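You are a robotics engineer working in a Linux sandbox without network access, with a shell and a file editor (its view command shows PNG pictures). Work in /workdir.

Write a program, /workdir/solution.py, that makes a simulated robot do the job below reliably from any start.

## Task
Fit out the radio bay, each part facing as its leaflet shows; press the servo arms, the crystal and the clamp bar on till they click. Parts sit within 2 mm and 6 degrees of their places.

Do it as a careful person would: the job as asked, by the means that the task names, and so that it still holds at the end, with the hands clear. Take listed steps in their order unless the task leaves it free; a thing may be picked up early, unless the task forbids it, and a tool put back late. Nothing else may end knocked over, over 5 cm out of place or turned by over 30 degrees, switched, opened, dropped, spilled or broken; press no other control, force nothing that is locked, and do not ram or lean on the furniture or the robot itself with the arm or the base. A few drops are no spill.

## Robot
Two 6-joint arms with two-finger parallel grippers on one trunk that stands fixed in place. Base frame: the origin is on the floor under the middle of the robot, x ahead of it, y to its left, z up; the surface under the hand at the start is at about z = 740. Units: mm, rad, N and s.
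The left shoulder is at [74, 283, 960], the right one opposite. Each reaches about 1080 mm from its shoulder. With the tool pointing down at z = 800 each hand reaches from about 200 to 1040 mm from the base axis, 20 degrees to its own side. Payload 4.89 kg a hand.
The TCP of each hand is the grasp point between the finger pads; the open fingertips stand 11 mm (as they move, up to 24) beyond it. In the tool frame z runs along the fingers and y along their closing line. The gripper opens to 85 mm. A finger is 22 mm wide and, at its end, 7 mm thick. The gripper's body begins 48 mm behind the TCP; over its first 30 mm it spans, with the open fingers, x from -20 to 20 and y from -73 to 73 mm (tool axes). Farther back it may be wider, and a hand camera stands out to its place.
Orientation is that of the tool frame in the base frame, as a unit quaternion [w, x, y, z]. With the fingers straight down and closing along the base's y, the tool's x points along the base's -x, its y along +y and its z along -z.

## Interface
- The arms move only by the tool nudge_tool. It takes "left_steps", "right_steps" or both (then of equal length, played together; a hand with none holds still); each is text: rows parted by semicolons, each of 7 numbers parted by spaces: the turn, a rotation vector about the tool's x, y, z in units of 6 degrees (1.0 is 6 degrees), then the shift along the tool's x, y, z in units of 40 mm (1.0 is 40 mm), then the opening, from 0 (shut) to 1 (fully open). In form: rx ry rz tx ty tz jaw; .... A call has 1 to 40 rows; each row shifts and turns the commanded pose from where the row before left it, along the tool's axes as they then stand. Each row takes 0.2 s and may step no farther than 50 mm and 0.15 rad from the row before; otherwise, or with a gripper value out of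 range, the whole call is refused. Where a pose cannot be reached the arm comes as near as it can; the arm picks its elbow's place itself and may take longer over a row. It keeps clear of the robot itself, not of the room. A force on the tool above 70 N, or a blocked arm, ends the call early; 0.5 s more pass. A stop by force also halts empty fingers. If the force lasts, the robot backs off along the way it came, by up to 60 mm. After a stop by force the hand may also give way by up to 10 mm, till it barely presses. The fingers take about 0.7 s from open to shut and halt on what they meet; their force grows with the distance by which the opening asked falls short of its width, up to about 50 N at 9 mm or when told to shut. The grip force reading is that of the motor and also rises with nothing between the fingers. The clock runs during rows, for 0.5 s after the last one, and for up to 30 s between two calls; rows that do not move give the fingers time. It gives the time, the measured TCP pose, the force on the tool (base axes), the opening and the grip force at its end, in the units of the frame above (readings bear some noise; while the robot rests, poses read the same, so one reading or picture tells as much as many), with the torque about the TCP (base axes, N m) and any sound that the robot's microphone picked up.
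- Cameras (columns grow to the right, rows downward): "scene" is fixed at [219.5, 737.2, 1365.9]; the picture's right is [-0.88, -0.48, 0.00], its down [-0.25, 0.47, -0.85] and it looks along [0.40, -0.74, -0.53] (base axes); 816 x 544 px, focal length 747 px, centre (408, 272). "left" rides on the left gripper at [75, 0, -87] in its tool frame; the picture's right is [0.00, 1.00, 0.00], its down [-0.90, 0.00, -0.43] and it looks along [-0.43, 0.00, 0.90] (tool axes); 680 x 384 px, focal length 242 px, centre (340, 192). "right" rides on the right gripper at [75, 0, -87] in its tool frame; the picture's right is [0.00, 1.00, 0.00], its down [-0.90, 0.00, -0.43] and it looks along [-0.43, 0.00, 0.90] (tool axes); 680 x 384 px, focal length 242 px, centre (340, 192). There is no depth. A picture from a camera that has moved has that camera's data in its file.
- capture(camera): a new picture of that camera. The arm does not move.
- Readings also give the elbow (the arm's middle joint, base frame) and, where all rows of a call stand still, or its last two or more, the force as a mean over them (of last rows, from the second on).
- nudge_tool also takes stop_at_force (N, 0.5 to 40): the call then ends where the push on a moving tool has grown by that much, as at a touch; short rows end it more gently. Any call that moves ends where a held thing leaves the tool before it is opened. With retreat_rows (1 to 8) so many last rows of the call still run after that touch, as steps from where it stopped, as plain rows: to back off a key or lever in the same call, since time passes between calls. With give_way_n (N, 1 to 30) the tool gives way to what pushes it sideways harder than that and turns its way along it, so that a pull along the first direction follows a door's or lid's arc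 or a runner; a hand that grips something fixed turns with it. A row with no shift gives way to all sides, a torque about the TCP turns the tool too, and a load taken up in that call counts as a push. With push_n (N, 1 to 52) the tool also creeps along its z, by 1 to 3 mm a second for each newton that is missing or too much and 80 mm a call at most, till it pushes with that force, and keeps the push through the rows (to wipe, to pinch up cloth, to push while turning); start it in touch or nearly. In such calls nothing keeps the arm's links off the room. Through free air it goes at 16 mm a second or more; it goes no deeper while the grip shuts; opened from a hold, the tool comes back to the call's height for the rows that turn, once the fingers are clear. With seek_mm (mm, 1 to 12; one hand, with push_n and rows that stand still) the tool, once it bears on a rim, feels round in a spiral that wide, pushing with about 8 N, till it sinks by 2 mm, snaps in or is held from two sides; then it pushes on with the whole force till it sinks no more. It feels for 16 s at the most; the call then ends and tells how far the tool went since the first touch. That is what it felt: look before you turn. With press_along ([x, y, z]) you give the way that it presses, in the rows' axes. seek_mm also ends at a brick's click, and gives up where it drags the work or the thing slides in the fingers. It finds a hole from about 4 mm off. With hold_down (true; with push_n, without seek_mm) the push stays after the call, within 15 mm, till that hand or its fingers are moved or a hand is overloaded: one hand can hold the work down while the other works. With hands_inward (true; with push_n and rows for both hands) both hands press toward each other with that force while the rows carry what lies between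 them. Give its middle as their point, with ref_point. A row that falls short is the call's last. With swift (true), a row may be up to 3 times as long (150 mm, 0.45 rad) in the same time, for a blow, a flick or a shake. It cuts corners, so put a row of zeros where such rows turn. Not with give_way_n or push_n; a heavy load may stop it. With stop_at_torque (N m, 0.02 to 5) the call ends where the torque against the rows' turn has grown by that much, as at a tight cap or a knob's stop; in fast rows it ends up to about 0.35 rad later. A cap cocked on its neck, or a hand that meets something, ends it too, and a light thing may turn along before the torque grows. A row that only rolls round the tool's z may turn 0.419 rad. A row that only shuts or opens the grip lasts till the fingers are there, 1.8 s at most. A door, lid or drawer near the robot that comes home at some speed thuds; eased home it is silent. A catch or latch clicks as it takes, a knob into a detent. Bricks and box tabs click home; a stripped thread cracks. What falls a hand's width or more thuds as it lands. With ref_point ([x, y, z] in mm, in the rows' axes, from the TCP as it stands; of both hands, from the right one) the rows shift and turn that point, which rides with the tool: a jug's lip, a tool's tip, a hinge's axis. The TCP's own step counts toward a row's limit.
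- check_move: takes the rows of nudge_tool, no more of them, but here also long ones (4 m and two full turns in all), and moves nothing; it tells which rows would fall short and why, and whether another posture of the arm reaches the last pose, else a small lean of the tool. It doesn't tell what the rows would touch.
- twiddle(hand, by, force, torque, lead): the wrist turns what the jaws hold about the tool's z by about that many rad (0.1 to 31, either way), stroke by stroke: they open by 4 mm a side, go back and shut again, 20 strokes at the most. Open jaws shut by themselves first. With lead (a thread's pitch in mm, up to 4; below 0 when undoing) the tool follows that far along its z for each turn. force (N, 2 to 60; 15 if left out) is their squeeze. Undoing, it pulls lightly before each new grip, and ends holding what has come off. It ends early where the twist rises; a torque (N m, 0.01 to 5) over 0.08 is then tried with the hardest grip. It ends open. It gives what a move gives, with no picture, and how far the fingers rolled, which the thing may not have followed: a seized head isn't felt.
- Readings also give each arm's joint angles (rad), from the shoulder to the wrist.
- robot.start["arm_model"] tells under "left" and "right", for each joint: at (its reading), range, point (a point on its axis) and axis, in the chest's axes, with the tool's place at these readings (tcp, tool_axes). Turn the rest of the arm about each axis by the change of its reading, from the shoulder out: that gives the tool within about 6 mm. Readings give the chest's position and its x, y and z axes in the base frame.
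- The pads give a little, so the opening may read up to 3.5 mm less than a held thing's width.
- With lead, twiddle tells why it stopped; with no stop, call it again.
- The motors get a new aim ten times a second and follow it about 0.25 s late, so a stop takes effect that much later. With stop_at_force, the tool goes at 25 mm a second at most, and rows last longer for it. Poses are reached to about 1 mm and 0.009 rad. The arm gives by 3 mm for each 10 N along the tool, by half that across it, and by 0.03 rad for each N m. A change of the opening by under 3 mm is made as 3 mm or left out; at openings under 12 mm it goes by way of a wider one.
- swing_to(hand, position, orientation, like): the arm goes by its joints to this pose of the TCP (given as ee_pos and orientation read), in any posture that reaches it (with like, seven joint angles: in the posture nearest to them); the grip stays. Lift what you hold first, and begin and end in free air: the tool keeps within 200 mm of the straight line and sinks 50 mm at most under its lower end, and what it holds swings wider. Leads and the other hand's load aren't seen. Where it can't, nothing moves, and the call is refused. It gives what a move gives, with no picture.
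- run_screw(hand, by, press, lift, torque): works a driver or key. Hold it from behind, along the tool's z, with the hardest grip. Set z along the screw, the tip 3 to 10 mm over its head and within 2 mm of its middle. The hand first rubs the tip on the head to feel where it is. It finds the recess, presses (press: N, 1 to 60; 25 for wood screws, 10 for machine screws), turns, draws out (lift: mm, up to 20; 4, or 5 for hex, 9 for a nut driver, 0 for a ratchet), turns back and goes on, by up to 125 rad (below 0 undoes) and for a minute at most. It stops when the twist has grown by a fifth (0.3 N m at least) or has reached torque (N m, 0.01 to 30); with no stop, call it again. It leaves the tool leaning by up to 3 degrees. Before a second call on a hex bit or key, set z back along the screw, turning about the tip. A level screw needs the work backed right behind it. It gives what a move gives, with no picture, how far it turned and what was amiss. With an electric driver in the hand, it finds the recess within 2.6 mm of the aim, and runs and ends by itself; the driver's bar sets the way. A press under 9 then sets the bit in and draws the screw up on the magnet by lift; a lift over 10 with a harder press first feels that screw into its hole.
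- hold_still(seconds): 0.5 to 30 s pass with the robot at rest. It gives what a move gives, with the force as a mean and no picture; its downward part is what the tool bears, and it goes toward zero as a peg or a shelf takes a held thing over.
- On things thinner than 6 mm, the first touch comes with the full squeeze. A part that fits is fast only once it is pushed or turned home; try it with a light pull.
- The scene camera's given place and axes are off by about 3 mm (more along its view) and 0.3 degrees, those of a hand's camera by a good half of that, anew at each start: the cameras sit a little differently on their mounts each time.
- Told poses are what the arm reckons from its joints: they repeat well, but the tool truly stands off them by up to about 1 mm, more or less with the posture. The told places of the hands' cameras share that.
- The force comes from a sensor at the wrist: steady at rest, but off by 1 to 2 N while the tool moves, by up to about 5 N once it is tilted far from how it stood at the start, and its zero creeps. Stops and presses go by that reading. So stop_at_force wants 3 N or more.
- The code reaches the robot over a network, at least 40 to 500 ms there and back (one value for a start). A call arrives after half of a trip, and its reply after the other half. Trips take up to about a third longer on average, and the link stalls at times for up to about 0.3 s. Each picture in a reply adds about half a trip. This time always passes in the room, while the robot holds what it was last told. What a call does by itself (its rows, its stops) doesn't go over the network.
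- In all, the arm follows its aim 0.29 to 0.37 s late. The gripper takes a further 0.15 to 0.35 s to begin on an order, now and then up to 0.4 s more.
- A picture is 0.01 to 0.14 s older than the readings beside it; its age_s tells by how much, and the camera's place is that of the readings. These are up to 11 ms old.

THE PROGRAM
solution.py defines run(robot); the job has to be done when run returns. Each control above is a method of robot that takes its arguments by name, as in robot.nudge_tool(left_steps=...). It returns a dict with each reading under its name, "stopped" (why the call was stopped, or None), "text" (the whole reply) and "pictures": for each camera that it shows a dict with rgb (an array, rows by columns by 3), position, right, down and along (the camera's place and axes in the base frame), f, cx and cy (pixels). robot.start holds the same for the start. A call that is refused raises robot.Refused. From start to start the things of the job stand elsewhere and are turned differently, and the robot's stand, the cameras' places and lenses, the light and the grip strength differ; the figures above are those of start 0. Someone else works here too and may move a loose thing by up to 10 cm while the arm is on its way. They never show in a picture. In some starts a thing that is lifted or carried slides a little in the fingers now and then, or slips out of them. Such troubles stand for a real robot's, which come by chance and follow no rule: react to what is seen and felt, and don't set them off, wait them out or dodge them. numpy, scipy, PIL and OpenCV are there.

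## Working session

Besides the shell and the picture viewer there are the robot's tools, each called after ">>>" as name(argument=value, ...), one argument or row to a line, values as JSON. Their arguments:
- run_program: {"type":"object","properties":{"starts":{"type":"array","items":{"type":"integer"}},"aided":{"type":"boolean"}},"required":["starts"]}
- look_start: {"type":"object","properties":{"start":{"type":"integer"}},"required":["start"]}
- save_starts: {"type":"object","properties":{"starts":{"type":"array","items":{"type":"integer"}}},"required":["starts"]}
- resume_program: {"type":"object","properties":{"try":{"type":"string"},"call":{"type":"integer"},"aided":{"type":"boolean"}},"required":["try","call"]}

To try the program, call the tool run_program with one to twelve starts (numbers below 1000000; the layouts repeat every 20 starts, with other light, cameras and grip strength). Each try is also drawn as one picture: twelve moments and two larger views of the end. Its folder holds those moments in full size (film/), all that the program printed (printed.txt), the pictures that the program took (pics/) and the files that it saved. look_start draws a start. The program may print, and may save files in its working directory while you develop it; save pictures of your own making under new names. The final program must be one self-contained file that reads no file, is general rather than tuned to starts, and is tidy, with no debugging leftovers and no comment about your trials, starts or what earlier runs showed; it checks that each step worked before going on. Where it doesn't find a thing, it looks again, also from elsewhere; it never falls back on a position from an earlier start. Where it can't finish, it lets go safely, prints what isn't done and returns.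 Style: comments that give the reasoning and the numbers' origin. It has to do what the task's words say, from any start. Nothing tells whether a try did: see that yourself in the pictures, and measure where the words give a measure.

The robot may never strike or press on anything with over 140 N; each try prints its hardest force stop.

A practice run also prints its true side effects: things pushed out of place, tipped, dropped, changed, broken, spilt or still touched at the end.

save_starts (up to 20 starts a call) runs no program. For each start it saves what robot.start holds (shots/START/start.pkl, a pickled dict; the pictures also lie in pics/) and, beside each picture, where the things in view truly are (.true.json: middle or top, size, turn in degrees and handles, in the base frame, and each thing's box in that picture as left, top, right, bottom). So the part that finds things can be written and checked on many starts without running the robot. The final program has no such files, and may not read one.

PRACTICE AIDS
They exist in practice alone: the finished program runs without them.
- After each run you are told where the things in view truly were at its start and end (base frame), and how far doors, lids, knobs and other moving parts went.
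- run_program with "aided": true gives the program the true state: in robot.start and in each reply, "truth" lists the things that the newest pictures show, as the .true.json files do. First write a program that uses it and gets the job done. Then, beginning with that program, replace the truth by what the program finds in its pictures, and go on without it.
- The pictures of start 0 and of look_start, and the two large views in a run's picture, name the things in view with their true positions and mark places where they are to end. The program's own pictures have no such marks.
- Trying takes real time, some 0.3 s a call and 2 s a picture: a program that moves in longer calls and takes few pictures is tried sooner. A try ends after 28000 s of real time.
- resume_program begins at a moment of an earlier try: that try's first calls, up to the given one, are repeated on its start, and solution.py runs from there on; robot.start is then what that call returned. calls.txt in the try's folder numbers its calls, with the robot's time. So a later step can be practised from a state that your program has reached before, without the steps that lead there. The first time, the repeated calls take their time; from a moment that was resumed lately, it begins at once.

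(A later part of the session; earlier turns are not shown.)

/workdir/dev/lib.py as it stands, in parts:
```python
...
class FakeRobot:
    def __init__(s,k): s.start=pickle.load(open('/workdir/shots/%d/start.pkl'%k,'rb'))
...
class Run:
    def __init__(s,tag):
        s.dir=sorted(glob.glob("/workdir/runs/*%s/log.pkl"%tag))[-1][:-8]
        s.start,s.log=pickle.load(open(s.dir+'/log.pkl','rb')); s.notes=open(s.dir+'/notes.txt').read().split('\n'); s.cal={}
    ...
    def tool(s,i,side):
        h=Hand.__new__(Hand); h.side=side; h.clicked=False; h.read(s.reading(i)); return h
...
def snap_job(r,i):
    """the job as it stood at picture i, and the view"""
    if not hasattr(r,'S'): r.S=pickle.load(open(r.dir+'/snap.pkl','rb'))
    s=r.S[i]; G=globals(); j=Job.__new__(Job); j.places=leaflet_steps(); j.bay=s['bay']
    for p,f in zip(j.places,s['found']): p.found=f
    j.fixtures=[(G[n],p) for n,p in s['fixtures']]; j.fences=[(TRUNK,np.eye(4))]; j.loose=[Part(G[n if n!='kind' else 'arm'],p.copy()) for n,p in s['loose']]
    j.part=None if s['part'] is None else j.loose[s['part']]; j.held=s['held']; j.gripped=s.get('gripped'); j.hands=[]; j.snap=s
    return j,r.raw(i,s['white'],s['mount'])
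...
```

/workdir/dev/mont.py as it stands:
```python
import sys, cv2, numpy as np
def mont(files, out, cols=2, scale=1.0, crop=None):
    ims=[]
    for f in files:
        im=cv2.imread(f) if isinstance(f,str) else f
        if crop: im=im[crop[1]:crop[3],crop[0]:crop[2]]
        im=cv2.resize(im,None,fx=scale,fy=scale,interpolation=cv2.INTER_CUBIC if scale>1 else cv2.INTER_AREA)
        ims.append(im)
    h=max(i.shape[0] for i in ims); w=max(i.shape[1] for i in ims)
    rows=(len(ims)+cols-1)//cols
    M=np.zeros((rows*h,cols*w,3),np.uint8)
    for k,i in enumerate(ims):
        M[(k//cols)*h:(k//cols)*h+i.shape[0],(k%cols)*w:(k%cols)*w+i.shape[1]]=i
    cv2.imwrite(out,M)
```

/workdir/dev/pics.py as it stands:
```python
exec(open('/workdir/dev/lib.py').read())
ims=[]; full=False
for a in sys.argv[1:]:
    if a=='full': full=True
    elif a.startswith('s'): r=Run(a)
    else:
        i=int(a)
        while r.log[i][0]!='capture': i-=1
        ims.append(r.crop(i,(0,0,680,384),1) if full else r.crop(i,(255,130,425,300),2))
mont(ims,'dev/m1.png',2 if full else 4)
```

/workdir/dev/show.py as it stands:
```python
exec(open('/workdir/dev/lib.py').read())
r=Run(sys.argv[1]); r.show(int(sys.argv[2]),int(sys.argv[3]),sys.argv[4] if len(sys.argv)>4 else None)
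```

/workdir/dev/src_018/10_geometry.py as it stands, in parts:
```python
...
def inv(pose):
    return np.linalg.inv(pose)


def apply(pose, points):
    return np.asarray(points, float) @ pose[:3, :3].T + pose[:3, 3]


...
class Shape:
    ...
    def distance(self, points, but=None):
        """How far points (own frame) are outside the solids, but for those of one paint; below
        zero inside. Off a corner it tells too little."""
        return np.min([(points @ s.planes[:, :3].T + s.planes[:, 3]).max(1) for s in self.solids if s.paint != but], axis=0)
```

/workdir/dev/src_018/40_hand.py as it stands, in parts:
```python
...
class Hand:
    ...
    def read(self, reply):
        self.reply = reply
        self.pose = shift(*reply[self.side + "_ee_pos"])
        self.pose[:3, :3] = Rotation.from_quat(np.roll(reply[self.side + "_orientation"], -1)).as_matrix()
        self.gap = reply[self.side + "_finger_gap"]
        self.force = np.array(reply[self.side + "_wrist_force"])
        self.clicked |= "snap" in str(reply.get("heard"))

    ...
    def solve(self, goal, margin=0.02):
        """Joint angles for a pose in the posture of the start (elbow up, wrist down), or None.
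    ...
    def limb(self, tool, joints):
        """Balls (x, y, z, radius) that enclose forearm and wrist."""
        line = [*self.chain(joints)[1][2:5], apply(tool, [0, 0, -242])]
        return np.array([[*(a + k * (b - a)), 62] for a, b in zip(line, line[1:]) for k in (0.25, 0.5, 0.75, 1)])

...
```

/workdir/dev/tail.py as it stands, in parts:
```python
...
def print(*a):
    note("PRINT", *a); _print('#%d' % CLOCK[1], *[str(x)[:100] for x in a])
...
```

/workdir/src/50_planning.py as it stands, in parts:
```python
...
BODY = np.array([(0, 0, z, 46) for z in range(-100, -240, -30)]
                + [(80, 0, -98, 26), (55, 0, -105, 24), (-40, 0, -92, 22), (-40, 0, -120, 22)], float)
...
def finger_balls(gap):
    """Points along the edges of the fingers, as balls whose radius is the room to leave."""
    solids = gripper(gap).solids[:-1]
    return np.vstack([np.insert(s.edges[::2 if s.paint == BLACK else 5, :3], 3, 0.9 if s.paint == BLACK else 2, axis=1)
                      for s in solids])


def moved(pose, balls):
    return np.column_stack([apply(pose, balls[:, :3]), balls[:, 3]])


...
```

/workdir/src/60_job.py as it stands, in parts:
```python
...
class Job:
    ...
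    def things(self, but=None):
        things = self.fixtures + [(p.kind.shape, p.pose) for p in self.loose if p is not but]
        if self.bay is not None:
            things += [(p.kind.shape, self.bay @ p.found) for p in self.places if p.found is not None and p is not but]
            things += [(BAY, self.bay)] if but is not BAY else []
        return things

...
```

>>> run_program(
  starts=[243,244,245,246,247,248],
  aided=true,
)

```text
start 243: the program ran to its end; ended at 1310 s after 592 calls; force stops 0; side effects: none; picture: runs/021_start243/film.png
truly, at the start (base frame, mm): radio bay middle [657.0, 22.0, 781.0], turned -88.0 degrees; standard servo middle [432.0, 176.0, 762.0], turned 133.0 degrees; standard servo middle [544.0, 214.0, 762.0], turned -133.0 degrees; standard servo middle [675.0, 294.0, 762.0], turned 89.0 degrees; radio receiver middle [654.0, -179.0, 750.0], turned 51.0 degrees; receiver pack middle [383.0, -65.0, 754.0], turned -160.0 degrees; servo arm middle [526.0, 112.0, 765.0], turned -89.0 degrees; servo arm middle [527.0, 77.0, 765.0], turned -89.0 degrees; servo arm middle [527.0, 42.0, 765.0], turned -89.0 degrees; receiver crystal middle [783.0, -217.0, 743.0], turned 135.0 degrees; clamp bar middle [528.0, -53.0, 762.0], turned -89.0 degrees; green scrap tray middle [600.0, -360.0, 757.0], turned -90.0 degrees; spinner cone middle [640.0, -590.0, 894.0], turned -90.0 degrees; broken propeller middle [640.0, -583.0, 859.0], turned -90.0 degrees; drive plate middle [640.0, -590.0, 850.0], turned -90.0 degrees; leaflet middle [881.0, 64.0, 873.0], turned -91.0 degrees
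truly, at the end (base frame, mm): radio bay middle [657.0, 22.0, 781.0], turned -88.0 degrees; standard servo middle [658.0, 10.0, 779.0], turned -88.0 degrees; standard servo middle [675.0, 294.0, 762.0], turned 89.0 degrees; radio receiver middle [654.0, -179.0, 750.0], turned 51.0 degrees; receiver pack middle [383.0, -65.0, 754.0], turned -160.0 degrees; servo arm middle [668.0, 10.0, 802.0], turned 91.0 degrees; servo arm middle [584.0, 19.0, 746.0], turned -108.0 degrees; servo arm middle [480.0, -179.0, 745.0], turned -53.0 degrees; receiver crystal middle [783.0, -217.0, 743.0], turned 135.0 degrees; clamp bar middle [654.0, 119.0, 816.0], turned -88.0 degrees; spinner cone middle [640.0, -590.0, 894.0], turned -90.0 degrees; broken propeller middle [640.0, -583.0, 859.0], turned -90.0 degrees; drive plate middle [640.0, -590.0, 850.0], turned -90.0 degrees; green scrap tray middle [600.0, -360.0, 757.0], turned -90.0 degrees; motor test stand middle [640.0, -590.0, 818.0], turned -90.0 degrees
#151 Trouble with a servo arm: the left hand was stopped: stopped in row 2 (left hand): the force on the 
#201 Trouble with a servo arm: the servo arm isn't where it was.
#345 Trouble with a servo arm: the servo arm can't be brought upright.
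#458 Trouble with a clamp bar: the fingers have missed the clamp bar.
#591 The radio bay is fitted out.

start 244: the program ran to its end; ended at 440 s after 224 calls; force stops 0; side effects: none; picture: runs/021_start244/film.png
truly, at the start (base frame, mm): radio bay middle [713.0, -64.0, 781.0], turned -92.0 degrees; standard servo middle [673.0, 241.0, 762.0], turned 23.0 degrees; standard servo middle [669.0, 128.0, 762.0], turned -116.0 degrees; standard servo middle [876.0, 182.0, 762.0], turned 89.0 degrees; radio receiver middle [551.0, -328.0, 750.0], turned 78.0 degrees; receiver pack middle [556.0, -255.0, 754.0], turned -1.0 degrees; servo arm middle [513.0, -3.0, 765.0], turned -69.0 degrees; servo arm middle [526.0, -35.0, 765.0], turned -69.0 degrees; servo arm middle [538.0, -68.0, 765.0], turned -69.0 degrees; receiver crystal middle [635.0, -364.0, 743.0], turned 141.0 degrees; clamp bar middle [573.0, -156.0, 762.0], turned -69.0 degrees; green scrap tray middle [650.0, -460.0, 757.0], turned -90.0 degrees; small parts board middle [543.0, -80.0, 752.0], turned -69.0 degrees; leaflet middle [918.0, -80.0, 873.0], turned -84.0 degrees; spinner cone middle [690.0, -690.0, 894.0], turned -90.0 degrees; broken propeller middle [690.0, -683.0, 859.0], turned -90.0 degrees
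truly, at the end (base frame, mm): radio bay middle [713.0, -64.0, 781.0], turned -92.0 degrees; standard servo middle [713.0, -76.0, 779.0], turned -92.0 degrees; standard servo middle [669.0, 128.0, 762.0], turned -116.0 degrees; standard servo middle [876.0, 182.0, 762.0], turned 89.0 degrees; radio receiver middle [551.0, -328.0, 750.0], turned 78.0 degrees; receiver pack middle [556.0, -255.0, 754.0], turned -1.0 degrees; servo arm middle [583.0, -95.0, 753.0], turned -3.0 degrees; servo arm middle [559.0, -43.0, 753.0], turned -73.0 degrees; servo arm middle [723.0, -76.0, 802.0], turned -92.0 degrees; receiver crystal middle [635.0, -364.0, 743.0], turned 141.0 degrees; clamp bar middle [717.0, 33.0, 816.0], turned -92.0 degrees; green scrap tray middle [650.0, -460.0, 757.0], turned -90.0 degrees; folded blue t-shirt middle [620.0, 643.0, 771.0], turned -89.0 degrees; broken propeller middle [690.0, -683.0, 859.0], turned -90.0 degrees; folded blue t-shirt middle [623.0, 647.0, 750.0], turned -91.0 degrees; motor test stand middle [690.0, -690.0, 818.0], turned -90.0 degrees
#223 The radio bay is fitted out.

start 245: the program ran to its end; ended at 377 s after 190 calls; force stops 0; side effects: none; picture: runs/021_start245/film.png
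truly, at the start (base frame, mm): radio bay middle [702.0, 72.0, 781.0], turned -88.0 degrees; standard servo middle [771.0, 259.0, 762.0], turned -162.0 degrees; standard servo middle [573.0, 233.0, 762.0], turned -178.0 degrees; standard servo middle [649.0, 299.0, 762.0], turned -91.0 degrees; radio receiver middle [611.0, -187.0, 750.0], turned -10.0 degrees; receiver pack middle [623.0, -118.0, 754.0], turned 144.0 degrees; servo arm middle [553.0, 125.0, 765.0], turned -99.0 degrees; servo arm middle [547.0, 90.0, 765.0], turned -99.0 degrees; servo arm middle [542.0, 55.0, 765.0], turned -99.0 degrees; receiver crystal middle [778.0, -112.0, 743.0], turned 83.0 degrees; clamp bar middle [526.0, -38.0, 762.0], turned -99.0 degrees; green scrap tray middle [650.0, -310.0, 757.0], turned -90.0 degrees; small parts board middle [539.0, 43.0, 752.0], turned -99.0 degrees; spinner cone middle [690.0, -540.0, 894.0], turned -90.0 degrees; broken propeller middle [690.0, -533.0, 859.0], turned -90.0 degrees; drive plate middle [690.0, -540.0, 850.0], turned -90.0 degrees
truly, at the end (base frame, mm): radio bay middle [702.0, 72.0, 781.0], turned -88.0 degrees; standard servo middle [703.0, 60.0, 779.0], turned -88.0 degrees; standard servo middle [573.0, 233.0, 762.0], turned -178.0 degrees; standard servo middle [649.0, 299.0, 762.0], turned -91.0 degrees; radio receiver middle [611.0, -187.0, 750.0], turned -10.0 degrees; receiver pack middle [623.0, -118.0, 754.0], turned 144.0 degrees; servo arm middle [555.0, 100.0, 754.0], turned 143.0 degrees; servo arm middle [713.0, 61.0, 802.0], turned -88.0 degrees; servo arm middle [541.0, 55.0, 765.0], turned -99.0 degrees; receiver crystal middle [778.0, -112.0, 743.0], turned 83.0 degrees; clamp bar middle [699.0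, 169.0, 816.0], turned -88.0 degrees; spinner cone middle [690.0, -540.0, 894.0], turned -90.0 degrees; broken propeller middle [690.0, -533.0, 859.0], turned -90.0 degrees; drive plate middle [690.0, -540.0, 850.0], turned -90.0 degrees; motor test stand middle [690.0, -540.0, 818.0], turned -90.0 degrees; green scrap tray middle [650.0, -310.0, 757.0], turned -90.0 degrees
#189 The radio bay is fitted out.

start 246: the program ran to its end; ended at 708 s after 315 calls; force stops 0; side effects: none; picture: runs/021_start246/film.png
truly, at the start (base frame, mm): radio bay middle [731.0, 123.0, 781.0], turned -78.0 degrees; standard servo middle [557.0, 24.0, 762.0], turned -96.0 degrees; standard servo middle [662.0, 316.0, 762.0], turned -65.0 degrees; standard servo middle [529.0, 375.0, 762.0], turned -114.0 degrees; radio receiver middle [672.0, -120.0, 750.0], turned -35.0 degrees; receiver pack middle [433.0, 11.0, 754.0], turned -41.0 degrees; servo arm middle [567.0, 241.0, 765.0], turned -87.0 degrees; servo arm middle [568.0, 206.0, 765.0], turned -87.0 degrees; servo arm middle [570.0, 172.0, 765.0], turned -87.0 degrees; receiver crystal middle [645.0, 456.0, 743.0], turned -14.0 degrees; clamp bar middle [574.0, 77.0, 762.0], turned -87.0 degrees; small parts board middle [570.0, 159.0, 752.0], turned -87.0 degrees; green scrap tray middle [650.0, -260.0, 757.0], turned -90.0 degrees; leaflet middle [943.0, 126.0, 873.0], turned -90.0 degrees
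truly, at the end (base frame, mm): radio bay middle [731.0, 123.0, 781.0], turned -78.0 degrees; standard servo middle [557.0, 24.0, 762.0], turned -96.0 degrees; standard servo middle [662.0, 316.0, 762.0], turned -65.0 degrees; standard servo middle [734.0, 111.0, 779.0], turned -78.0 degrees; radio receiver middle [672.0, -120.0, 750.0], turned -35.0 degrees; receiver pack middle [433.0, 11.0, 754.0], turned -41.0 degrees; servo arm middle [744.0, 113.0, 802.0], turned -78.0 degrees; servo arm middle [654.0, 163.0, 745.0], turned 179.0 degrees; servo arm middle [652.0, 92.0, 745.0], turned -39.0 degrees; receiver crystal middle [645.0, 456.0, 743.0], turned -14.0 degrees; clamp bar middle [710.0, 218.0, 816.0], turned 102.0 degrees; spinner cone middle [690.0, -490.0, 894.0], turned -90.0 degrees; broken propeller middle [690.0, -483.0, 859.0], turned -90.0 degrees; drive plate middle [690.0, -490.0, 850.0], turned -90.0 degrees; motor test stand middle [690.0, -490.0, 818.0], turned -90.0 degrees; green scrap tray middle [650.0, -260.0, 757.0], turned -90.0 degrees
#187 Trouble with a clamp bar: the left hand was stopped: stopped in row 3 (left hand): the force on the 
#314 The radio bay is fitted out.

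start 247: the program ran to its end; ended at 418 s after 180 calls; force stops 0; side effects: none; picture: runs/021_start247/film.png
truly, at the start (base frame, mm): radio bay middle [770.0, 20.0, 781.0], turned -90.0 degrees; standard servo middle [508.0, 219.0, 762.0], turned -91.0 degrees; standard servo middle [826.0, 256.0, 762.0], turned 143.0 degrees; standard servo middle [860.0, 97.0, 762.0], turned 7.0 degrees; radio receiver middle [608.0, -150.0, 750.0], turned -75.0 degrees; receiver pack middle [483.0, -7.0, 754.0], turned 68.0 degrees; servo arm middle [610.0, 105.0, 765.0], turned -90.0 degrees; servo arm middle [610.0, 70.0, 765.0], turned -90.0 degrees; servo arm middle [610.0, 35.0, 765.0], turned -90.0 degrees; receiver crystal middle [688.0, 49.0, 743.0], turned 152.0 degrees; clamp bar middle [610.0, -60.0, 762.0], turned -90.0 degrees; small parts board middle [610.0, 22.0, 752.0], turned -90.0 degrees; green scrap tray middle [700.0, -360.0, 757.0], turned -90.0 degrees
truly, at the end (base frame, mm): radio bay middle [770.0, 20.0, 781.0], turned -90.0 degrees; standard servo middle [770.0, 8.0, 779.0], turned -90.0 degrees; standard servo middle [826.0, 256.0, 762.0], turned 143.0 degrees; standard servo middle [860.0, 97.0, 762.0], turned 7.0 degrees; radio receiver middle [608.0, -150.0, 750.0], turned -75.0 degrees; receiver pack middle [483.0, -7.0, 754.0], turned 68.0 degrees; servo arm middle [681.0, 69.0, 746.0], turned 39.0 degrees; servo arm middle [780.0, 8.0, 802.0], turned -87.0 degrees; servo arm middle [691.0, 29.0, 745.0], turned 107.0 degrees; receiver crystal middle [676.0, 48.0, 743.0], turned 145.0 degrees; clamp bar middle [770.0, 117.0, 816.0], turned -90.0 degrees; spinner cone middle [740.0, -590.0, 894.0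], turned -90.0 degrees; broken propeller middle [740.0, -583.0, 859.0], turned -90.0 degrees; drive plate middle [740.0, -590.0, 850.0], turned -90.0 degrees; green scrap tray middle [700.0, -360.0, 757.0], turned -90.0 degrees; motor test stand middle [740.0, -590.0, 818.0], turned -90.0 degrees
#179 The radio bay is fitted out.

start 248: the program ran to its end; ended at 697 s after 280 calls; force stops 0; side effects: none; picture: runs/021_start248/film.png
truly, at the start (base frame, mm): radio bay middle [715.0, -70.0, 781.0], turned -83.0 degrees; standard servo middle [408.0, -29.0, 762.0], turned -101.0 degrees; standard servo middle [639.0, 265.0, 762.0], turned -94.0 degrees; standard servo middle [738.0, 121.0, 762.0], turned -122.0 degrees; radio receiver middle [743.0, -265.0, 750.0], turned 173.0 degrees; receiver pack middle [783.0, -348.0, 754.0], turned -22.0 degrees; servo arm middle [509.0, -76.0, 765.0], turned -75.0 degrees; servo arm middle [518.0, -110.0, 765.0], turned -75.0 degrees; servo arm middle [528.0, -144.0, 765.0], turned -75.0 degrees; receiver crystal middle [663.0, 100.0, 743.0], turned 115.0 degrees; clamp bar middle [552.0, -235.0, 762.0], turned -75.0 degrees; small parts board middle [531.0, -156.0, 752.0], turned -75.0 degrees; green scrap tray middle [650.0, -460.0, 757.0], turned -90.0 degrees; leaflet middle [934.0, -80.0, 873.0], turned -90.0 degrees
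truly, at the end (base frame, mm): radio bay middle [715.0, -70.0, 781.0], turned -83.0 degrees; standard servo middle [408.0, -29.0, 762.0], turned -101.0 degrees; standard servo middle [639.0, 265.0, 762.0], turned -94.0 degrees; standard servo middle [716.0, -81.0, 779.0], turned -83.0 degrees; radio receiver middle [743.0, -265.0, 750.0], turned 173.0 degrees; receiver pack middle [783.0, -348.0, 754.0], turned -22.0 degrees; servo arm middle [424.0, 68.0, 745.0], turned -62.0 degrees; servo arm middle [726.0, -80.0, 802.0], turned -83.0 degrees; servo arm middle [594.0, -100.0, 746.0], turned 125.0 degrees; receiver crystal middle [663.0, 100.0, 743.0], turned 115.0 degrees; clamp bar middle [702.0, 27.0, 816.0], turned -83.0 degrees; green scrap tray middle [650.0, -460.0, 757.0], turned -90.0 degrees; folded blue t-shirt middle [620.0, 643.0, 771.0], turned -89.0 degrees; broken propeller middle [690.0, -683.0, 859.0], turned -90.0 degrees; drive plate middle [690.0, -690.0, 850.0], turned -90.0 degrees; folded blue t-shirt middle [623.0, 647.0, 750.0], turned -91.0 degrees
#151 Trouble with a servo arm: the right hand was stopped: stopped in row 15 (right hand): the held thing
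#279 The radio bay is fitted out.
```

```bash
cd /workdir; for s in 243 248; do echo == $s; grep -a "plan\|PRINT\|DROP\|HEARD\|real" runs/021_start$s/notes.txt | cut -c1-170 | sed -n '2,70p'; done
```

```text
== 243
#33 84s plan servo arm left True 23.40 [526.21 113.05 759.9 ] [ 0.  0. -1.] [0. 0. 0.]
#43 106s HEARD thud
#43 106s DROP servo arm [583.7  71.2 861.9]
#59 130s plan servo arm left True 23.40 [526.78  77.76 759.9 ] [-0.  0. -1.] [0. 0. 0.]
#70 171s DROP servo arm [611.1  37.7 861.4]
#86 195s plan servo arm left True 23.40 [526.95  42.71 759.9 ] [ 0.  0. -1.] [0. 0. 0.]
#97 252s DROP servo arm [632.   18.9 861.8]
#113 276s plan servo arm left False 0.00 [618.81  46.29 791.7 ] [ 0.  0. -1.] [  4.34 -24.62   0.  ]
#123 324s plan servo arm left False 0.00 [624.48  21.94 791.7 ] [ 0.  0. -1.] [ -4.34 -24.62   0.  ]
#132 338s plan servo arm right False 18.40 [620.79  -0.26 791.7 ] [ 0.  0. -1.] [ 480.  -180.   749.4]
#145 370s plan servo arm left False 23.40 [ 480.  -180.   749.4] [-0.56 -0.43 -0.71] [ 383.22 -196.78  756.9 ]
#151 389s PRINT Trouble with a servo arm: the left hand was stopped: stopped in row 2 (left hand): the force on the tool changed by as much as was asked; the commanded po
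#189 448s plan servo arm left False 0.00 [589.67  12.47 740.  ] [ 0. -0. -1.] [-7.81 44.32  0.  ]
#199 490s plan servo arm left False 0.00 [582.79  55.72 740.  ] [ 0.  0. -1.] [ -2.08 -11.82   0.  ]
#201 492s PRINT Trouble with a servo arm: the servo arm isn't where it was.
#238 550s plan servo arm left False 0.00 [589.58  12.12 740.  ] [ 0.  0. -1.] [-12.5   21.65   0.  ]
#248 606s plan servo arm left False 0.00 [578.9   33.02 740.  ] [ 0. -0. -1.] [-2.08 11.82  0.  ]
#250 610s plan servo arm left False 0.00 [588.43   3.65 745.7 ] [ 0.  0. -1.] [-2.08 11.82  0.  ]
#259 630s plan servo arm left False 0.00 [585.89  15.27 745.7 ] [ 0. -0. -1.] [ 2.08 11.82  0.  ]
#261 632s plan servo arm left False 0.00 [587.53   7.22 745.7 ] [ 0. -0. -1.] [ 2.08 11.82  0.  ]
#270 654s plan servo arm left False 0.00 [589.9   18.88 745.7 ] [ 0.  0. -1.] [-4.34 24.62  0.  ]
#272 658s plan servo arm left False 0.00 [587.68   8.23 745.7 ] [ 0. -0. -1.] [ 2.08 11.82  0.  ]
#281 678s plan servo arm left False 0.00 [590.01  20.12 745.7 ] [ 0.  0. -1.] [-4.34 24.62  0.  ]
#283 682s plan servo arm left False 0.00 [588.12  11.64 745.7 ] [ 0.  0. -1.] [ 2.08 11.82  0.  ]
#292 702s plan servo arm left False 0.00 [591.03  22.16 745.7 ] [ 0.  0. -1.] [-4.34 24.62  0.  ]
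#301 724s plan servo arm left False 0.00 [585.37  41.72 745.7 ] [ 0.  0. -1.] [ 2.08 11.82  0.  ]
#303 727s plan servo arm left False 0.00 [589.6   17.01 745.7 ] [ 0.  0. -1.] [-4.34 24.62  0.  ]
#312 746s plan servo arm left False 0.00 [585.18  42.04 745.7 ] [ 0.  0. -1.] [ 2.08 11.82  0.  ]
#314 750s plan servo arm left False 0.00 [589.54  17.69 745.7 ] [ 0.  0. -1.] [-4.34 24.62  0.  ]
#323 772s plan servo arm left False 0.00 [584.98  41.75 745.7 ] [ 0.  0. -1.] [ 2.08 11.82  0.  ]
#325 776s plan servo arm left False 0.00 [589.49  17.55 745.7 ] [ 0.  0. -1.] [-4.34 24.62  0.  ]
#334 797s plan servo arm left False 0.00 [585.28  42.05 745.7 ] [ 0.  0. -1.] [ 2.08 11.82  0.  ]
#336 801s plan servo arm left False 0.00 [589.57  17.44 745.7 ] [ 0.  0. -1.] [-4.34 24.62  0.  ]
#345 822s PRINT Trouble with a servo arm: the servo arm can't be brought upright.
#382 878s plan servo arm left False 23.40 [576.84  87.44 757.05] [ 0.71  0.04 -0.71] [523.22 283.22 756.9 ]
#395 947s plan servo arm left True 23.40 [529.67 289.67 740.  ] [-0. -0. -1.] [0. 0. 0.]
#397 951s plan servo arm left True 23.40 [539.67 302.57 740.  ] [ 0.  0. -1.] [0. 0. 0.]
#421 990s HEARD snap
#424 993s plan clamp bar left True 25.60 [524.52 -46.8  758.1 ] [ 0.  0. -1.] [0. 0. 0.]
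#434 1010s DROP clamp bar [632.8  91.5 861.9]
#450 1034s plan clamp bar left True 25.60 [631.47  92.59 784.31] [-0.03  0.06 -1.  ] [0. 0. 0.]
#458 1059s PRINT Trouble with a clamp bar: the fingers have missed the clamp bar.
#496 1116s plan clamp bar left False 0.00 [633.74  90.86 782.35] [-0.  0. -1.] [-70.   0.   0.]
#506 1149s plan clamp bar left True 25.60 [563.7   90.3  782.35] [-0. -0. -1.] [0. 0. 0.]
#508 1152s plan clamp bar left True 20.60 [604.08  89.38 747.7 ] [-0. -0. -1.] [0. 0. 0.]
#512 1161s plan clamp bar left True 25.60 [602.25  90.51 745.05] [-0.  0. -1.] [0. 0. 0.]
#522 1186s DROP clamp bar [593.6  87.7 864.5]
#562 1245s plan clamp bar left True 25.60 [591.33  83.66 773.82] [ 0.59 -0.02 -0.81] [0. 0. 0.]
#587 1302s HEARD snap
#591 1310s PRINT The radio bay is fitted out.
#591 1310s real 1486.76 longest [70.77 87]
== 248
#32 89s plan servo arm right True 23.40 [510.25 -75.51 759.9 ] [-0.  0. -1.] [0. 0. 0.]
#42 109s HEARD thud
#42 109s DROP servo arm [546.3 -76.4 861.1]
#58 136s plan servo arm right True 23.40 [ 519.54 -109.59  759.9 ] [-0.  0. -1.] [0. 0. 0.]
#69 169s DROP servo arm [692.2 -83.7 861.5]
#85 197s plan servo arm right True 23.40 [ 528.52 -143.19  759.9 ] [-0.  0. -1.] [0. 0. 0.]
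#96 228s HEARD thud
#96 228s DROP servo arm [ 594.8 -122.2  862.5]
#112 256s plan servo arm left False 21.40 [ 559.75 -125.88  753.35] [ 0.7  -0.1  -0.71] [523.22  83.22 756.9 ]
#126 317s plan servo arm left True 23.40 [529.67  89.67 740.  ] [-0. -0. -1.] [0. 0. 0.]
#128 321s plan servo arm left False 21.40 [532.2  74.8 745.7] [ 0.6  -0.15 -0.79] [520.    84.56 756.9 ]
#140 359s plan servo arm right True 23.40 [520.    93.68 740.  ] [-0.  0. -1.] [0. 0. 0.]
#143 367s plan servo arm right False 23.40 [495.82  76.51 749.4 ] [-0.63  0.32 -0.71] [500.    75.44 756.9 ]
#151 396s PRINT Trouble with a servo arm: the right hand was stopped: stopped in row 15 (right hand): the held thing left the tool; the commanded pose is now the measured
#190 467s plan servo arm right False 0.00 [559.65 -53.48 749.4 ] [ 0.  0. -1.] [-12.16  68.94   0.  ]
#200 521s plan servo arm right False 23.40 [548.34  14.61 749.4 ] [-0.21  0.68 -0.71] [540.    55.44 756.9 ]
#212 559s plan servo arm right True 23.40 [540.    46.32 740.  ] [ 0. -0. -1.] [0. 0. 0.]
#215 570s plan servo arm right True 23.40 [542.24  30.28 740.  ] [-0.  0. -1.] [0. 0. 0.]
#238 616s HEARD snap
#241 620s plan clamp bar right True 25.60 [ 554.14 -234.46  758.1 ] [-0.  0. -1.] [0. 0. 0.]
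#251 640s DROP clamp bar [703.4  26.8 862.2]
#267 668s plan clamp bar left True 25.60 [703.47  27.12 812.3 ] [ 0.  0. -1.] [0. 0. 0.]
#275 688s HEARD snap
#279 697s PRINT The radio bay is fitted out.
#279 697s real 695.94 longest [55.03 14]
```

```bash
cd /workdir; for s in 244 245 246 247; do echo == $s; grep -a "plan\|PRINT\|DROP\|HEARD\|real" runs/021_start$s/notes.txt | cut -c1-150 | sed -n '2,70p'; done
```

```text
== 244
#33 79s plan servo arm right True 23.40 [512.9   -3.27 759.9 ] [-0.  0. -1.] [0. 0. 0.]
#44 101s DROP servo arm [512.8  -3.5 862.7]
#60 124s plan servo arm right True 23.40 [513.04  -3.54 759.9 ] [ 0.  0. -1.] [0. 0. 0.]
#71 150s DROP servo arm [653.  -52.8 861.7]
#87 173s plan servo arm right True 23.40 [525.83 -35.59 759.9 ] [ 0.  0. -1.] [0. 0. 0.]
#98 201s DROP servo arm [558.1 -42.4 863.3]
#114 224s plan servo arm right True 23.40 [539.11 -68.31 759.9 ] [ 0.  0. -1.] [0. 0. 0.]
#139 273s HEARD snap
#142 276s plan clamp bar right True 25.60 [ 574.12 -156.86  758.1 ] [-0.  0. -1.] [0. 0. 0.]
#152 293s DROP clamp bar [676.4 -20.5 861.9]
#168 316s plan clamp bar left True 25.60 [609.26 -63.05 750.35] [-0.16 -0.17 -0.97] [0. 0. 0.]
#178 360s DROP clamp bar [635.7 -38.1 870.5]
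#194 384s plan clamp bar left True 25.60 [614.28 -48.71 740.05] [-0. -0. -1.] [0. 0. 0.]
#219 432s HEARD snap
#223 440s PRINT The radio bay is fitted out.
#223 440s real 467.67 longest [44.12 14]
== 245
#33 76s plan servo arm left True 23.40 [552.83 123.67 759.9 ] [-0. -0. -1.] [0. 0. 0.]
#43 91s DROP servo arm [552.9 124.9 862.7]
#59 115s plan servo arm left True 23.40 [546.88  89.71 759.9 ] [-0. -0. -1.] [0. 0. 0.]
#70 164s DROP servo arm [712.4  60.9 861. ]
#86 188s plan servo arm left True 23.40 [712.49  60.65 797.8 ] [-0.  0. -1.] [0. 0. 0.]
#102 221s HEARD snap
#105 224s plan clamp bar left True 25.60 [525.38 -37.86 758.1 ] [-0. -0. -1.] [0. 0. 0.]
#115 241s DROP clamp bar [624.9  80.2 862.9]
#131 265s plan clamp bar left True 25.60 [631.49  77.17 765.5 ] [ 0.62 -0.01 -0.79] [0. 0. 0.]
#134 282s plan clamp bar left True 20.60 [633.61  77.58 745.05] [ 0.  0. -1.] [0. 0. 0.]
#144 299s DROP clamp bar [699.6 169.4 865. ]
#160 323s plan clamp bar left True 25.60 [699.72 100.86 787.55] [ 0. -0. -1.] [0. 0. 0.]
#185 370s HEARD snap
#189 377s PRINT The radio bay is fitted out.
#189 377s real 400.76 longest [57.76 60]
== 246
#33 80s plan servo arm left True 23.40 [566.61 241.67 759.9 ] [-0. -0. -1.] [0. 0. 0.]
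#43 103s DROP servo arm [742.8 113.  861.4]
#59 126s plan servo arm left True 23.40 [568.62 206.79 759.9 ] [-0.  0. -1.] [0. 0. 0.]
#70 178s DROP servo arm [627.  175.8 862.3]
#86 200s plan servo arm left True 23.40 [569.92 171.89 759.9 ] [-0. -0. -1.] [0. 0. 0.]
#97 254s DROP servo arm [599.2 161.6 862.8]
#113 277s plan servo arm left False 18.40 [730.05 130.66 799.31] [-0.49 -0.15 -0.86] [400.   144.56 756.9 ]
#126 346s plan servo arm left True 23.40 [400.   153.68 740.  ] [ 0.  0. -1.] [0. 0. 0.]
#128 350s plan servo arm left True 23.40 [403.79 173.65 740.  ] [-0. -0. -1.] [0. 0. 0.]
#152 388s HEARD snap
#155 391s plan clamp bar left True 25.60 [574.34  76.64 758.1 ] [-0.  0. -1.] [0. 0. 0.]
#165 407s DROP clamp bar [602.2 104.1 861.3]
#181 430s plan clamp bar left True 25.60 [623.78 167.31 747.2 ] [-0.19  0.   -0.98] [0. 0. 0.]
#187 473s PRINT Trouble with a clamp bar: the left hand was stopped: stopped in row 3 (left hand): the force on the tool changed by as much as was ask
#225 527s plan clamp bar left True 25.60 [624.08 166.88 747.7 ] [-0.  0. -1.] [0. 0. 0.]
#236 564s DROP clamp bar [653.7 183.7 862.6]
#276 620s plan clamp bar left False 0.00 [631.02 149.93 740.05] [ 0.  0. -1.] [  6.   -10.39   0.  ]
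#286 662s plan clamp bar left True 20.60 [637.91 140.25 740.05] [ 0. -0. -1.] [0. 0. 0.]
#310 701s HEARD snap
#314 708s PRINT The radio bay is fitted out.
#314 708s real 875.10 longest [69.86 87]
== 247
#33 89s plan servo arm left True 23.40 [611.38 105.77 759.9 ] [ 0. -0. -1.] [0. 0. 0.]
#43 108s DROP servo arm [683.2  63.7 861.8]
#59 134s plan servo arm left True 23.40 [611.08  71.15 759.9 ] [-0.  0. -1.] [0. 0. 0.]
#70 180s DROP servo arm [724.2  29.7 861.7]
#86 207s plan servo arm left True 23.40 [611.18  36.07 759.9 ] [-0.  0. -1.] [0. 0. 0.]
#97 242s DROP servo arm [696.5  22.5 862.5]
#113 268s plan servo arm right True 23.40 [687.49 -58.77 740.  ] [-0.  0. -1.] [0. 0. 0.]
#137 331s HEARD snap
#140 334s plan clamp bar left True 25.60 [611.2  -58.52 758.1 ] [-0.  0. -1.] [0. 0. 0.]
#151 359s DROP clamp bar [770.6 117.1 861.8]
#167 386s plan clamp bar left True 25.60 [771.95 117.27 812.3 ] [ 0.  0. -1.] [0. 0. 0.]
#175 409s HEARD snap
#179 418s PRINT The radio bay is fitted out.
#179 418s real 462.19 longest [67.54 14]
```

```bash
cd /workdir; export OMP_NUM_THREADS=1 OPENBLAS_NUM_THREADS=1; python dev/show.py start243 190 204 "servo arm" | grep -v trial | cut -c1-200; python dev/show.py start243 303 316 "servo arm" | grep -v trial | cut -c1-200;  python dev/show.py start243 145 153 "servo arm" | grep -v trial | cut -c1-200; python dev/pics.py start243 150 194 201 307 314 147
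```

```text
190 r rows 14 {} -> [ 450.4 -450.7 1049.8] F [-0.2  0.9 -0.1] gap 85.0 
191 l rows 15 {} -> [589.8  12.2 859.4] F [-0.7  0.5 -0.5] gap 0.0 
192 look l true [589.0, 12.0, 745.0] yaw 177.0 tilt 0 intool [  0.57  -0.65 114.4 ]
       #192 470s propped []
       #192 470s sight servo arm [0.59 0.54 0.54 0.00] [-0.12 -0.03  0.    0.    0.    1.94]
193 l rows 4 {'stop_at_': 8} -> [590.   12.3 808.1] F [-0.4  0.1  0.7] gap 0.0 
194 look l true [589.0, 12.0, 745.0] yaw 177.0 tilt 0 intool [ 1.   -0.02 63.1 ]
       #194 476s propped []
       #194 476s sight servo arm [0.49 0.43 0.44 0.11] [ 0.41  0.22 -0.    0.    0.    0.23]
195 l rows 3 {'stop_at_': 6} -> [590.6  12.1 781.4] F [-0.9  0.   0.1] gap 0.0 
196 l rows 5 {'stop_at_': 4} -> [589.8  11.7 773.9] F [-0.6  0.3  0.8] gap 0.0  5 (left hand): the force on the tool changed by as much as was asked; the commanded pose now li
197 l rows 9 {'push_n': 7} -> [582.9  55.  763.9] F [ 0.7 -4.   5.2] gap 0.0 
198 l rows 3 {} -> [582.1  56.8 772. ] F [-0.3  0.1 -0.6] gap 0.0 
199 l rows 5 {} -> [581.9  57.2 860. ] F [-0.2  0.3 -0.7] gap 0.0 
       #199 490s plan servo arm left False 0.00 [582.79  55.72 740.  ] [ 0.  0. -1.] [ -2.08 -11.82   0.  ]
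200 l rows 3 {} -> [582.9  54.4 859.9] F [-0.5  0.4 -0.4] gap 0.0 
201 look l true [580.0, 83.0, 753.0] yaw 99.0 tilt 177 intool [  3.    28.18 107.01]
       #201 492s propped []
       #201 492s sight servo arm [0.21 0.17 0.26 0.00] [-9.11 33.73 -0.    0.   -0.   -8.53]
       #201 492s PRINT Trouble with a servo arm: the servo arm isn't where it was.
202 l rows 9 {} -> [469.9 239.8 984.6] F [-0.7  0.  -0.5] gap 85.3 
203 look l true [580.0, 83.0, 753.0] yaw 99.0 tilt 177 intool [-109.79 -157.48  231.29]
303 look l true [577.0, 87.0, 753.0] yaw 93.0 tilt 177 intool [  3.71  43.1  107.29]
       #303 727s sight servo arm [0.38 0.51 0.74 0.00] [  0.    22.47 -11.1   -2.    -0.    -0.  ]
       #303 727s plan servo arm left False 0.00 [589.6   17.01 745.7 ] [ 0.  0. -1.] [-4.34 24.62  0.  ]
304 l rows 9 {} -> [584.7  19.  860.4] F [-0.5  0.9 -0.3] gap 0.0 
305 look l true [584.0, 18.0, 746.0] yaw -108.0 tilt 90 intool [  0.69  -0.18 114.4 ]
       #305 733s sight servo arm [0.81 0.51] [-0.   -0.12  0.25  2.56  0.    0.  ]
306 l rows 4 {'stop_at_': 8} -> [584.3  19.5 810.1] F [-0.5  0.5  0.2] gap 0.0 
307 look l true [584.0, 18.0, 746.0] yaw -108.0 tilt 90 intool [ 1.04 -1.12 64.1 ]
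       #307 736s sight servo arm [0.77 0.45] [ 0.    0.08  0.14 -0.76  0.    0.  ]
308 l rows 3 {'stop_at_': 6} -> [584.6  19.3 782.9] F [-1.1  0.1  0.3] gap 0.0 
309 l rows 4 {'stop_at_': 4} -> [585.1  19.1 775.6] F [-1.   0.4  0.8] gap 0.0  4 (left hand): the force on the tool changed by as much as was asked; the commanded pose now li
310 l rows 5 {'push_n': 7} -> [580.5  44.2 769.8] F [ 0.4 -0.2  1. ] gap 0.0 
311 l rows 3 {} -> [580.2  44.4 777.9] F [-0.5  0.  -0.7] gap 0.0 
312 l rows 5 {} -> [580.1  44.3 860.1] F [-1.2  0.3 -0.8] gap 0.0 
       #312 746s plan servo arm left False 0.00 [585.18  42.04 745.7 ] [ 0.  0. -1.] [ 2.08 11.82  0.  ]
313 l rows 9 {} -> [580.2  44.1 860.3] F [-0.8  0.2 -0.6] gap 0.0 
314 look l true [577.0, 87.0, 753.0] yaw 92.0 tilt 177 intool [  3.33  42.91 107.29]
       #314 750s sight servo arm [0.34 0.47 0.70 0.00] [  0.    22.13 -11.05  -2.09  -0.    -0.  ]
       #314 750s plan servo arm left False 0.00 [589.54  17.69 745.7 ] [ 0.  0. -1.] [-4.34 24.62  0.  ]
315 l rows 9 {} -> [584.6  19.4 860.4] F [-0.8  0.2 -0.1] gap 0.0 
145 r rows 5 {} -> [ 473.5 -184.8  859.9] F [ 0.1  0.5 -0.3] gap 16.6 
       #145 370s plan servo arm left False 23.40 [ 480.  -180.   749.4] [-0.56 -0.43 -0.71] [ 383.22 -196.78  756.9 ]
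146 r rows 12 {} -> [ 449.1 -449.  1050.7] F [ 0.2  0.4 -0.1] gap 16.6 
147 l rows 34 {} -> [ 562.7 -117.3  860. ] F [-3.   0.5  1.7] gap 22.7 
148 look l true [480.0, -179.0, 745.0] yaw -53.0 tilt 180 intool [  8.99  -1.55 154.23]
       #148 381s sight servo arm [0.79 0.74] [-0.3   2.41  0.    0.    0.   -0.09]
149 l rows 5 {'stop_at_': 8} -> [ 508.7 -157.7  790. ] F [-2.7  0.3  2.3] gap 22.7 
150 look l true [480.0, -179.0, 745.0] yaw -53.0 tilt 180 intool [ 6.68 -0.66 57.07]
       #150 386s sight servo arm [0.81 0.76] [-0.01  0.03 -0.    0.    0.   -0.21]
151 l rows 4 {'stop_at_': 6} -> [ 501.3 -164.6  781.3] F [-2.8  0.   1.3] gap 22.7  2 (left hand): the force on the tool changed by as much as was asked; the commanded pose now li
       #151 389s PRINT Trouble with a servo arm: the left hand was stopped: stopped in row 2 (left hand): the force on the tool changed by as much as was asked; the commanded po
152 l rows 5 {} -> [ 563.  -116.7  857.7] F [-3.3 -0.1  1.6] gap 22.7 
```

View /workdir/dev/m1.png

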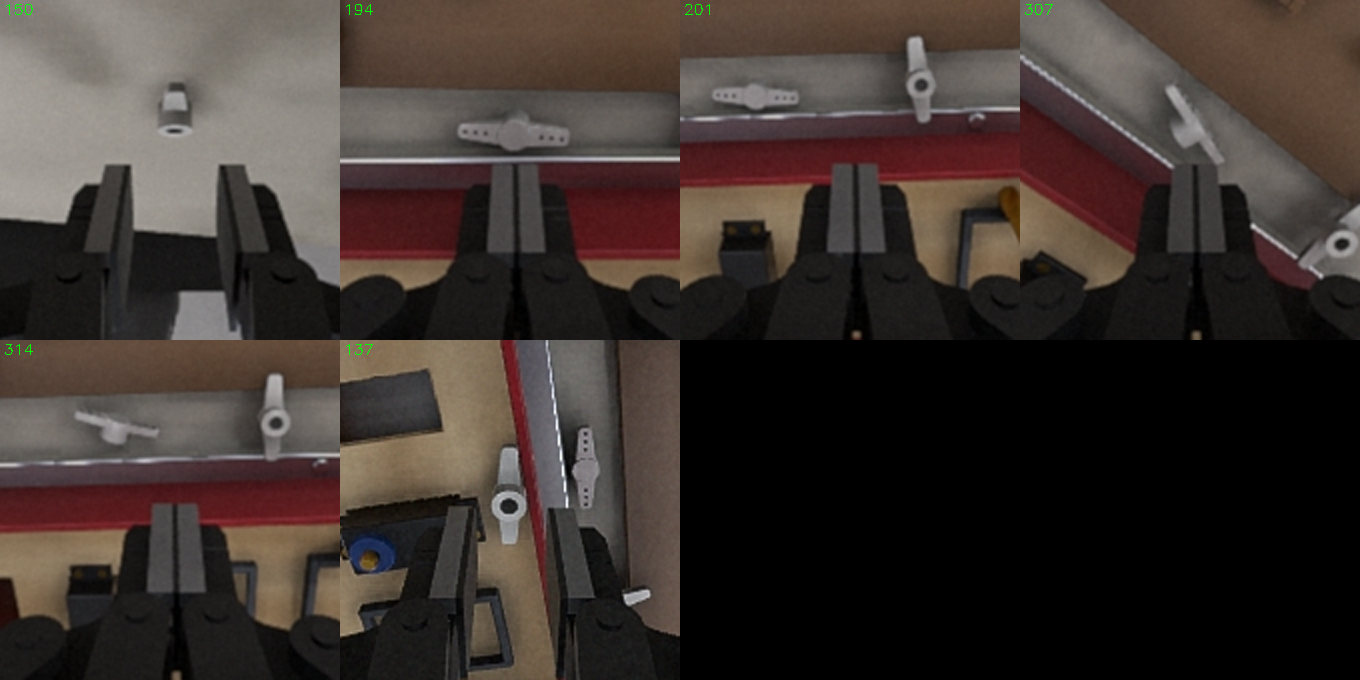

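```bash
cd /workdir; export OMP_NUM_THREADS=1 OPENBLAS_NUM_THREADS=1; cat > /tmp/t.py <<'E'
exec(open('/workdir/dev/lib.py').read())
for tag,i,side in (('start243',151,'left'),('start246',187,'left'),('start237',98,'left')):
    r=Run(tag); j,v=snap_job(r,max(k for k in range(i) if r.log[k][0]=='capture'))
    h=Hand.__new__(Hand); rb=FakeRobot(0); rb.start=r.start; h.__init__(rb,side); h.read(r.log[i][2]); print(tag,h.pose, r.log[i][2].get(side+'_mean force'),r.log[i][2][side+'_torque'],r.tool(i-1,side).reply[side+'_torque'],r.log[i][2][side+'_joint angles'],r.log[i][2][side+'_elbow'])
    for name,balls in (('body',moved(h.pose,BODY)),('fingers',moved(h.pose,finger_balls(round(h.gap)))),('limb',h.limb(h.pose,h.solve(h.pose)))):
        D=[(s.distance(apply(inv(p),balls[:,:3]))-balls[:,3],s,p) for s,p in j.things()+[h.twin]]
        d,s,p=min(D,key=lambda x:x[0].min()); k=d.argmin(); print('  ',name,'%.1f'%d.min(),[n for n,x in globals().items() if x is s and n!='s'],apply(inv(h.pose),balls[k,:3]),apply(inv(p),balls[k,:3]),'table %.1f'%((balls[:,2]-balls[:,3]).min()-740))
E
python /tmp/t.py; python dev/show.py start246 182 189 "clamp" | grep -v trial | cut -c1-200;  python dev/show.py start237 92 100 "standard" | grep -v trial | cut -c1-200; python dev/show.py start243 451 460 "clamp" | grep -v trial | cut -c1-200
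```

```text
start243 [[   0.56    0.61   -0.56  501.3 ]
 [   0.43   -0.79   -0.43 -164.6 ]
 [  -0.7     0.     -0.71  781.3 ]
 [   0.      0.      0.      1.  ]] None [0.04, -0.44, 0.11] [0.1, -0.48, 0.16] [0.515, 0.895, 0.0, 1.323, 1.855, 0.864, -2.107] [345.2, 249.9, 1225.9]
   body -14.2 ['BAY'] [ 80.   0. -98.] [108.54 -59.82  54.58] table 28.6
   fingers 9.8 ['ARM'] [  6.4  -12.18  23.99] [ 11.65  11.52 -10.32] table 17.6
   limb 93.9 ['SERVO'] [   0.    0. -242.] [ 70.01 -23.83 195.97] table 151.2
start246 [[ -0.65   0.74  -0.18 629.7 ]
 [  0.75   0.66   0.   167.6 ]
 [  0.12  -0.14  -0.98 782.7 ]
 [  0.     0.     0.     1.  ]] None [-0.09, -0.06, -0.01] [-0.16, 0.06, 0.02] [0.188, 0.653, 0.0, 1.639, 2.11, 1.541, -0.665] [312.0, 365.1, 1297.9]
   body 19.2 ['SERVO'] [   0.   -0. -100.] [-74.29 -81.23  83.2 ] table 95.0
   fingers 3.0 ['BAY'] [ 14.    55.05 -44.83] [-102.39  -40.77   81.07] table 15.0
   limb 120.7 ['SERVO'] [   0.    0. -242.] [-67.89 -55.92 222.78] table 218.6
start237 [[ -0.99  -0.11   0.01 733.5 ]
 [ -0.11   0.99  -0.    53.6 ]
 [ -0.01  -0.    -1.   870.3 ]
 [  0.     0.     0.     1.  ]] None [0.07, -0.06, -0.01] [-0.04, 0.03, 0.0] [0.323, 0.761, 0.0, 1.222, 1.993, 1.574, 0.435] [336.1, 320.0, 1268.0]
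   body 112.7 ['BAY'] [   0.   -0. -100.] [ 57.34  -1.29 230.29] table 184.3
   fingers 47.9 ['SERVO'] [ 6.4  14.76 24.12] [30.93 -6.06 88.88] table 105.2
   limb 217.0 ['LEAFLET'] [  -0.   -0. -242.] [-107.     -2.28  372.29] table 309.3
182 r rows 11 {} -> [ 450.1 -449.7 1049.7] F [-0.1  0.  -0.7] gap 85.1 
183 l rows 12 {} -> [644.4 168.3 862.5] F [0.  1.2 0.8] gap 25.6 
184 look l true [625.0, 167.0, 750.0] yaw -138.0 tilt 12 intool [ -2.54   0.31 114.14]
       #184 466s sight clamp bar [0.75 0.32 0.73 0.00] [-0.07  0.82  0.12 -0.01  0.01 -0.11]
185 l rows 4 {'stop_at_': 8} -> [635.4 168.2 811.7] F [0.6 1.2 1. ] gap 25.6 
186 look l true [625.0, 167.0, 750.0] yaw -138.0 tilt 12 intool [-1.91  0.02 62.55]
       #186 470s sight clamp bar [0.77 0.30] [ 0.06 -0.05 -0.02 -0.01  0.01 -0.05]
187 l rows 4 {'stop_at_': 6} -> [629.7 167.6 782.7] F [-1.1  0.1  1.2] gap 25.6  3 (left hand): the force on the tool changed by as much as was asked; the commanded pose now li
       #187 473s PRINT Trouble with a clamp bar: the left hand was stopped: stopped in row 3 (left hand): the force on the tool changed by as much as was asked; the commanded po
188 l rows 5 {} -> [644.5 167.5 862.6] F [0.2 1.2 0.7] gap 25.6 
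92 l rows 4 {'stop_at_': 6} -> [488.4 191.4 791.9] F [-0.3 -0.8  0.3] gap 32.3 
93 l rows 1 {} -> [488.5 191.4 792.1] F [ 0.3 -0.3  0.9] gap 19.8 
94 look l true [488.0, 191.0, 762.0] yaw -76.0 tilt 0 intool [-0.41  0.35 30.1 ]
       #94 249s held [0.81] [0.   0.01 0.1 ] [ 0.01  0.09 -0.05]
95 l rows 4 {} -> [488.3 191.3 807.2] F [-0.1  0.2 -0.9] gap 19.8 
96 l rows 30 {} -> [733.2  53.2 887.1] F [ 0.1  0.3 -0.5] gap 19.8 
97 look l true [734.0, 53.0, 858.0] yaw 96.0 tilt 0 intool [-0.49 -0.21 29.11]
       #97 258s held [0.79 0.76 0.75 0.77] [-0.15  0.09  0.37] [ 0.06  0.14 -0.07]
       #97 258s bay [0.81] [ 0.05  0.16  0.   -0.   -0.    0.17]
98 l rows 4 {'stop_at_': 6} -> [733.5  53.6 870.3] F [-0.3 -0.6  0.1] gap 19.8  2 (left hand): the force on the tool changed by as much as was asked; the commanded pose now li
       #98 261s PRINT Trouble with a servo: the left hand was stopped: stopped in row 2 (left hand): the force on the tool changed by as much as was asked; the commanded pose no
99 l rows 10 {} -> [539.4 240.7 887.5] F [-0.6  0.  -0.4] gap 19.8 
451 r rows 11 {} -> [ 449.4 -450.4 1050.1] F [0.  0.8 0.3] gap 85.0 
452 l rows 14 {} -> [635.6  87.5 860.5] F [-0.7  0.4 -0.4] gap 25.9 
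453 look l true [632.0, 92.0, 787.0] yaw -89.0 tilt 2 intool [ 0.92 -0.47 73.72]
       #453 1051s sight clamp bar [0.92 0.74] [ 0.13  1.47  0.06  0.02  0.01 -0.3 ]
454 l rows 3 {'stop_at_': 8} -> [637.3  88.3 850.1] F [-0.7 -0.1 -0.3] gap 25.9 
455 look l true [632.0, 92.0, 787.0] yaw -89.0 tilt 2 intool [ 3.   -0.41 63.36]
       #455 1053s sight clamp bar [0.92 0.75] [-0.04 -0.05 -0.    0.    0.   -0.02]
456 l rows 4 {'stop_at_': 6} -> [636.3  90.4 815. ] F [-0.8 -0.5  0.1] gap 25.9 
457 l rows 1 {} -> [636.4  90.4 815.5] F [-0.6 -0.4  1.4] gap 0.0 
458 l rows 1 {} -> [636.3  90.4 815.2] F [-0.3 -0.1 -0.3] gap 25.9 
       #458 1059s PRINT Trouble with a clamp bar: the fingers have missed the clamp bar.
459 l rows 4 {} -> [637.3  87.9 861. ] F [-0.3 -0.1 -1. ] gap 25.9 
```

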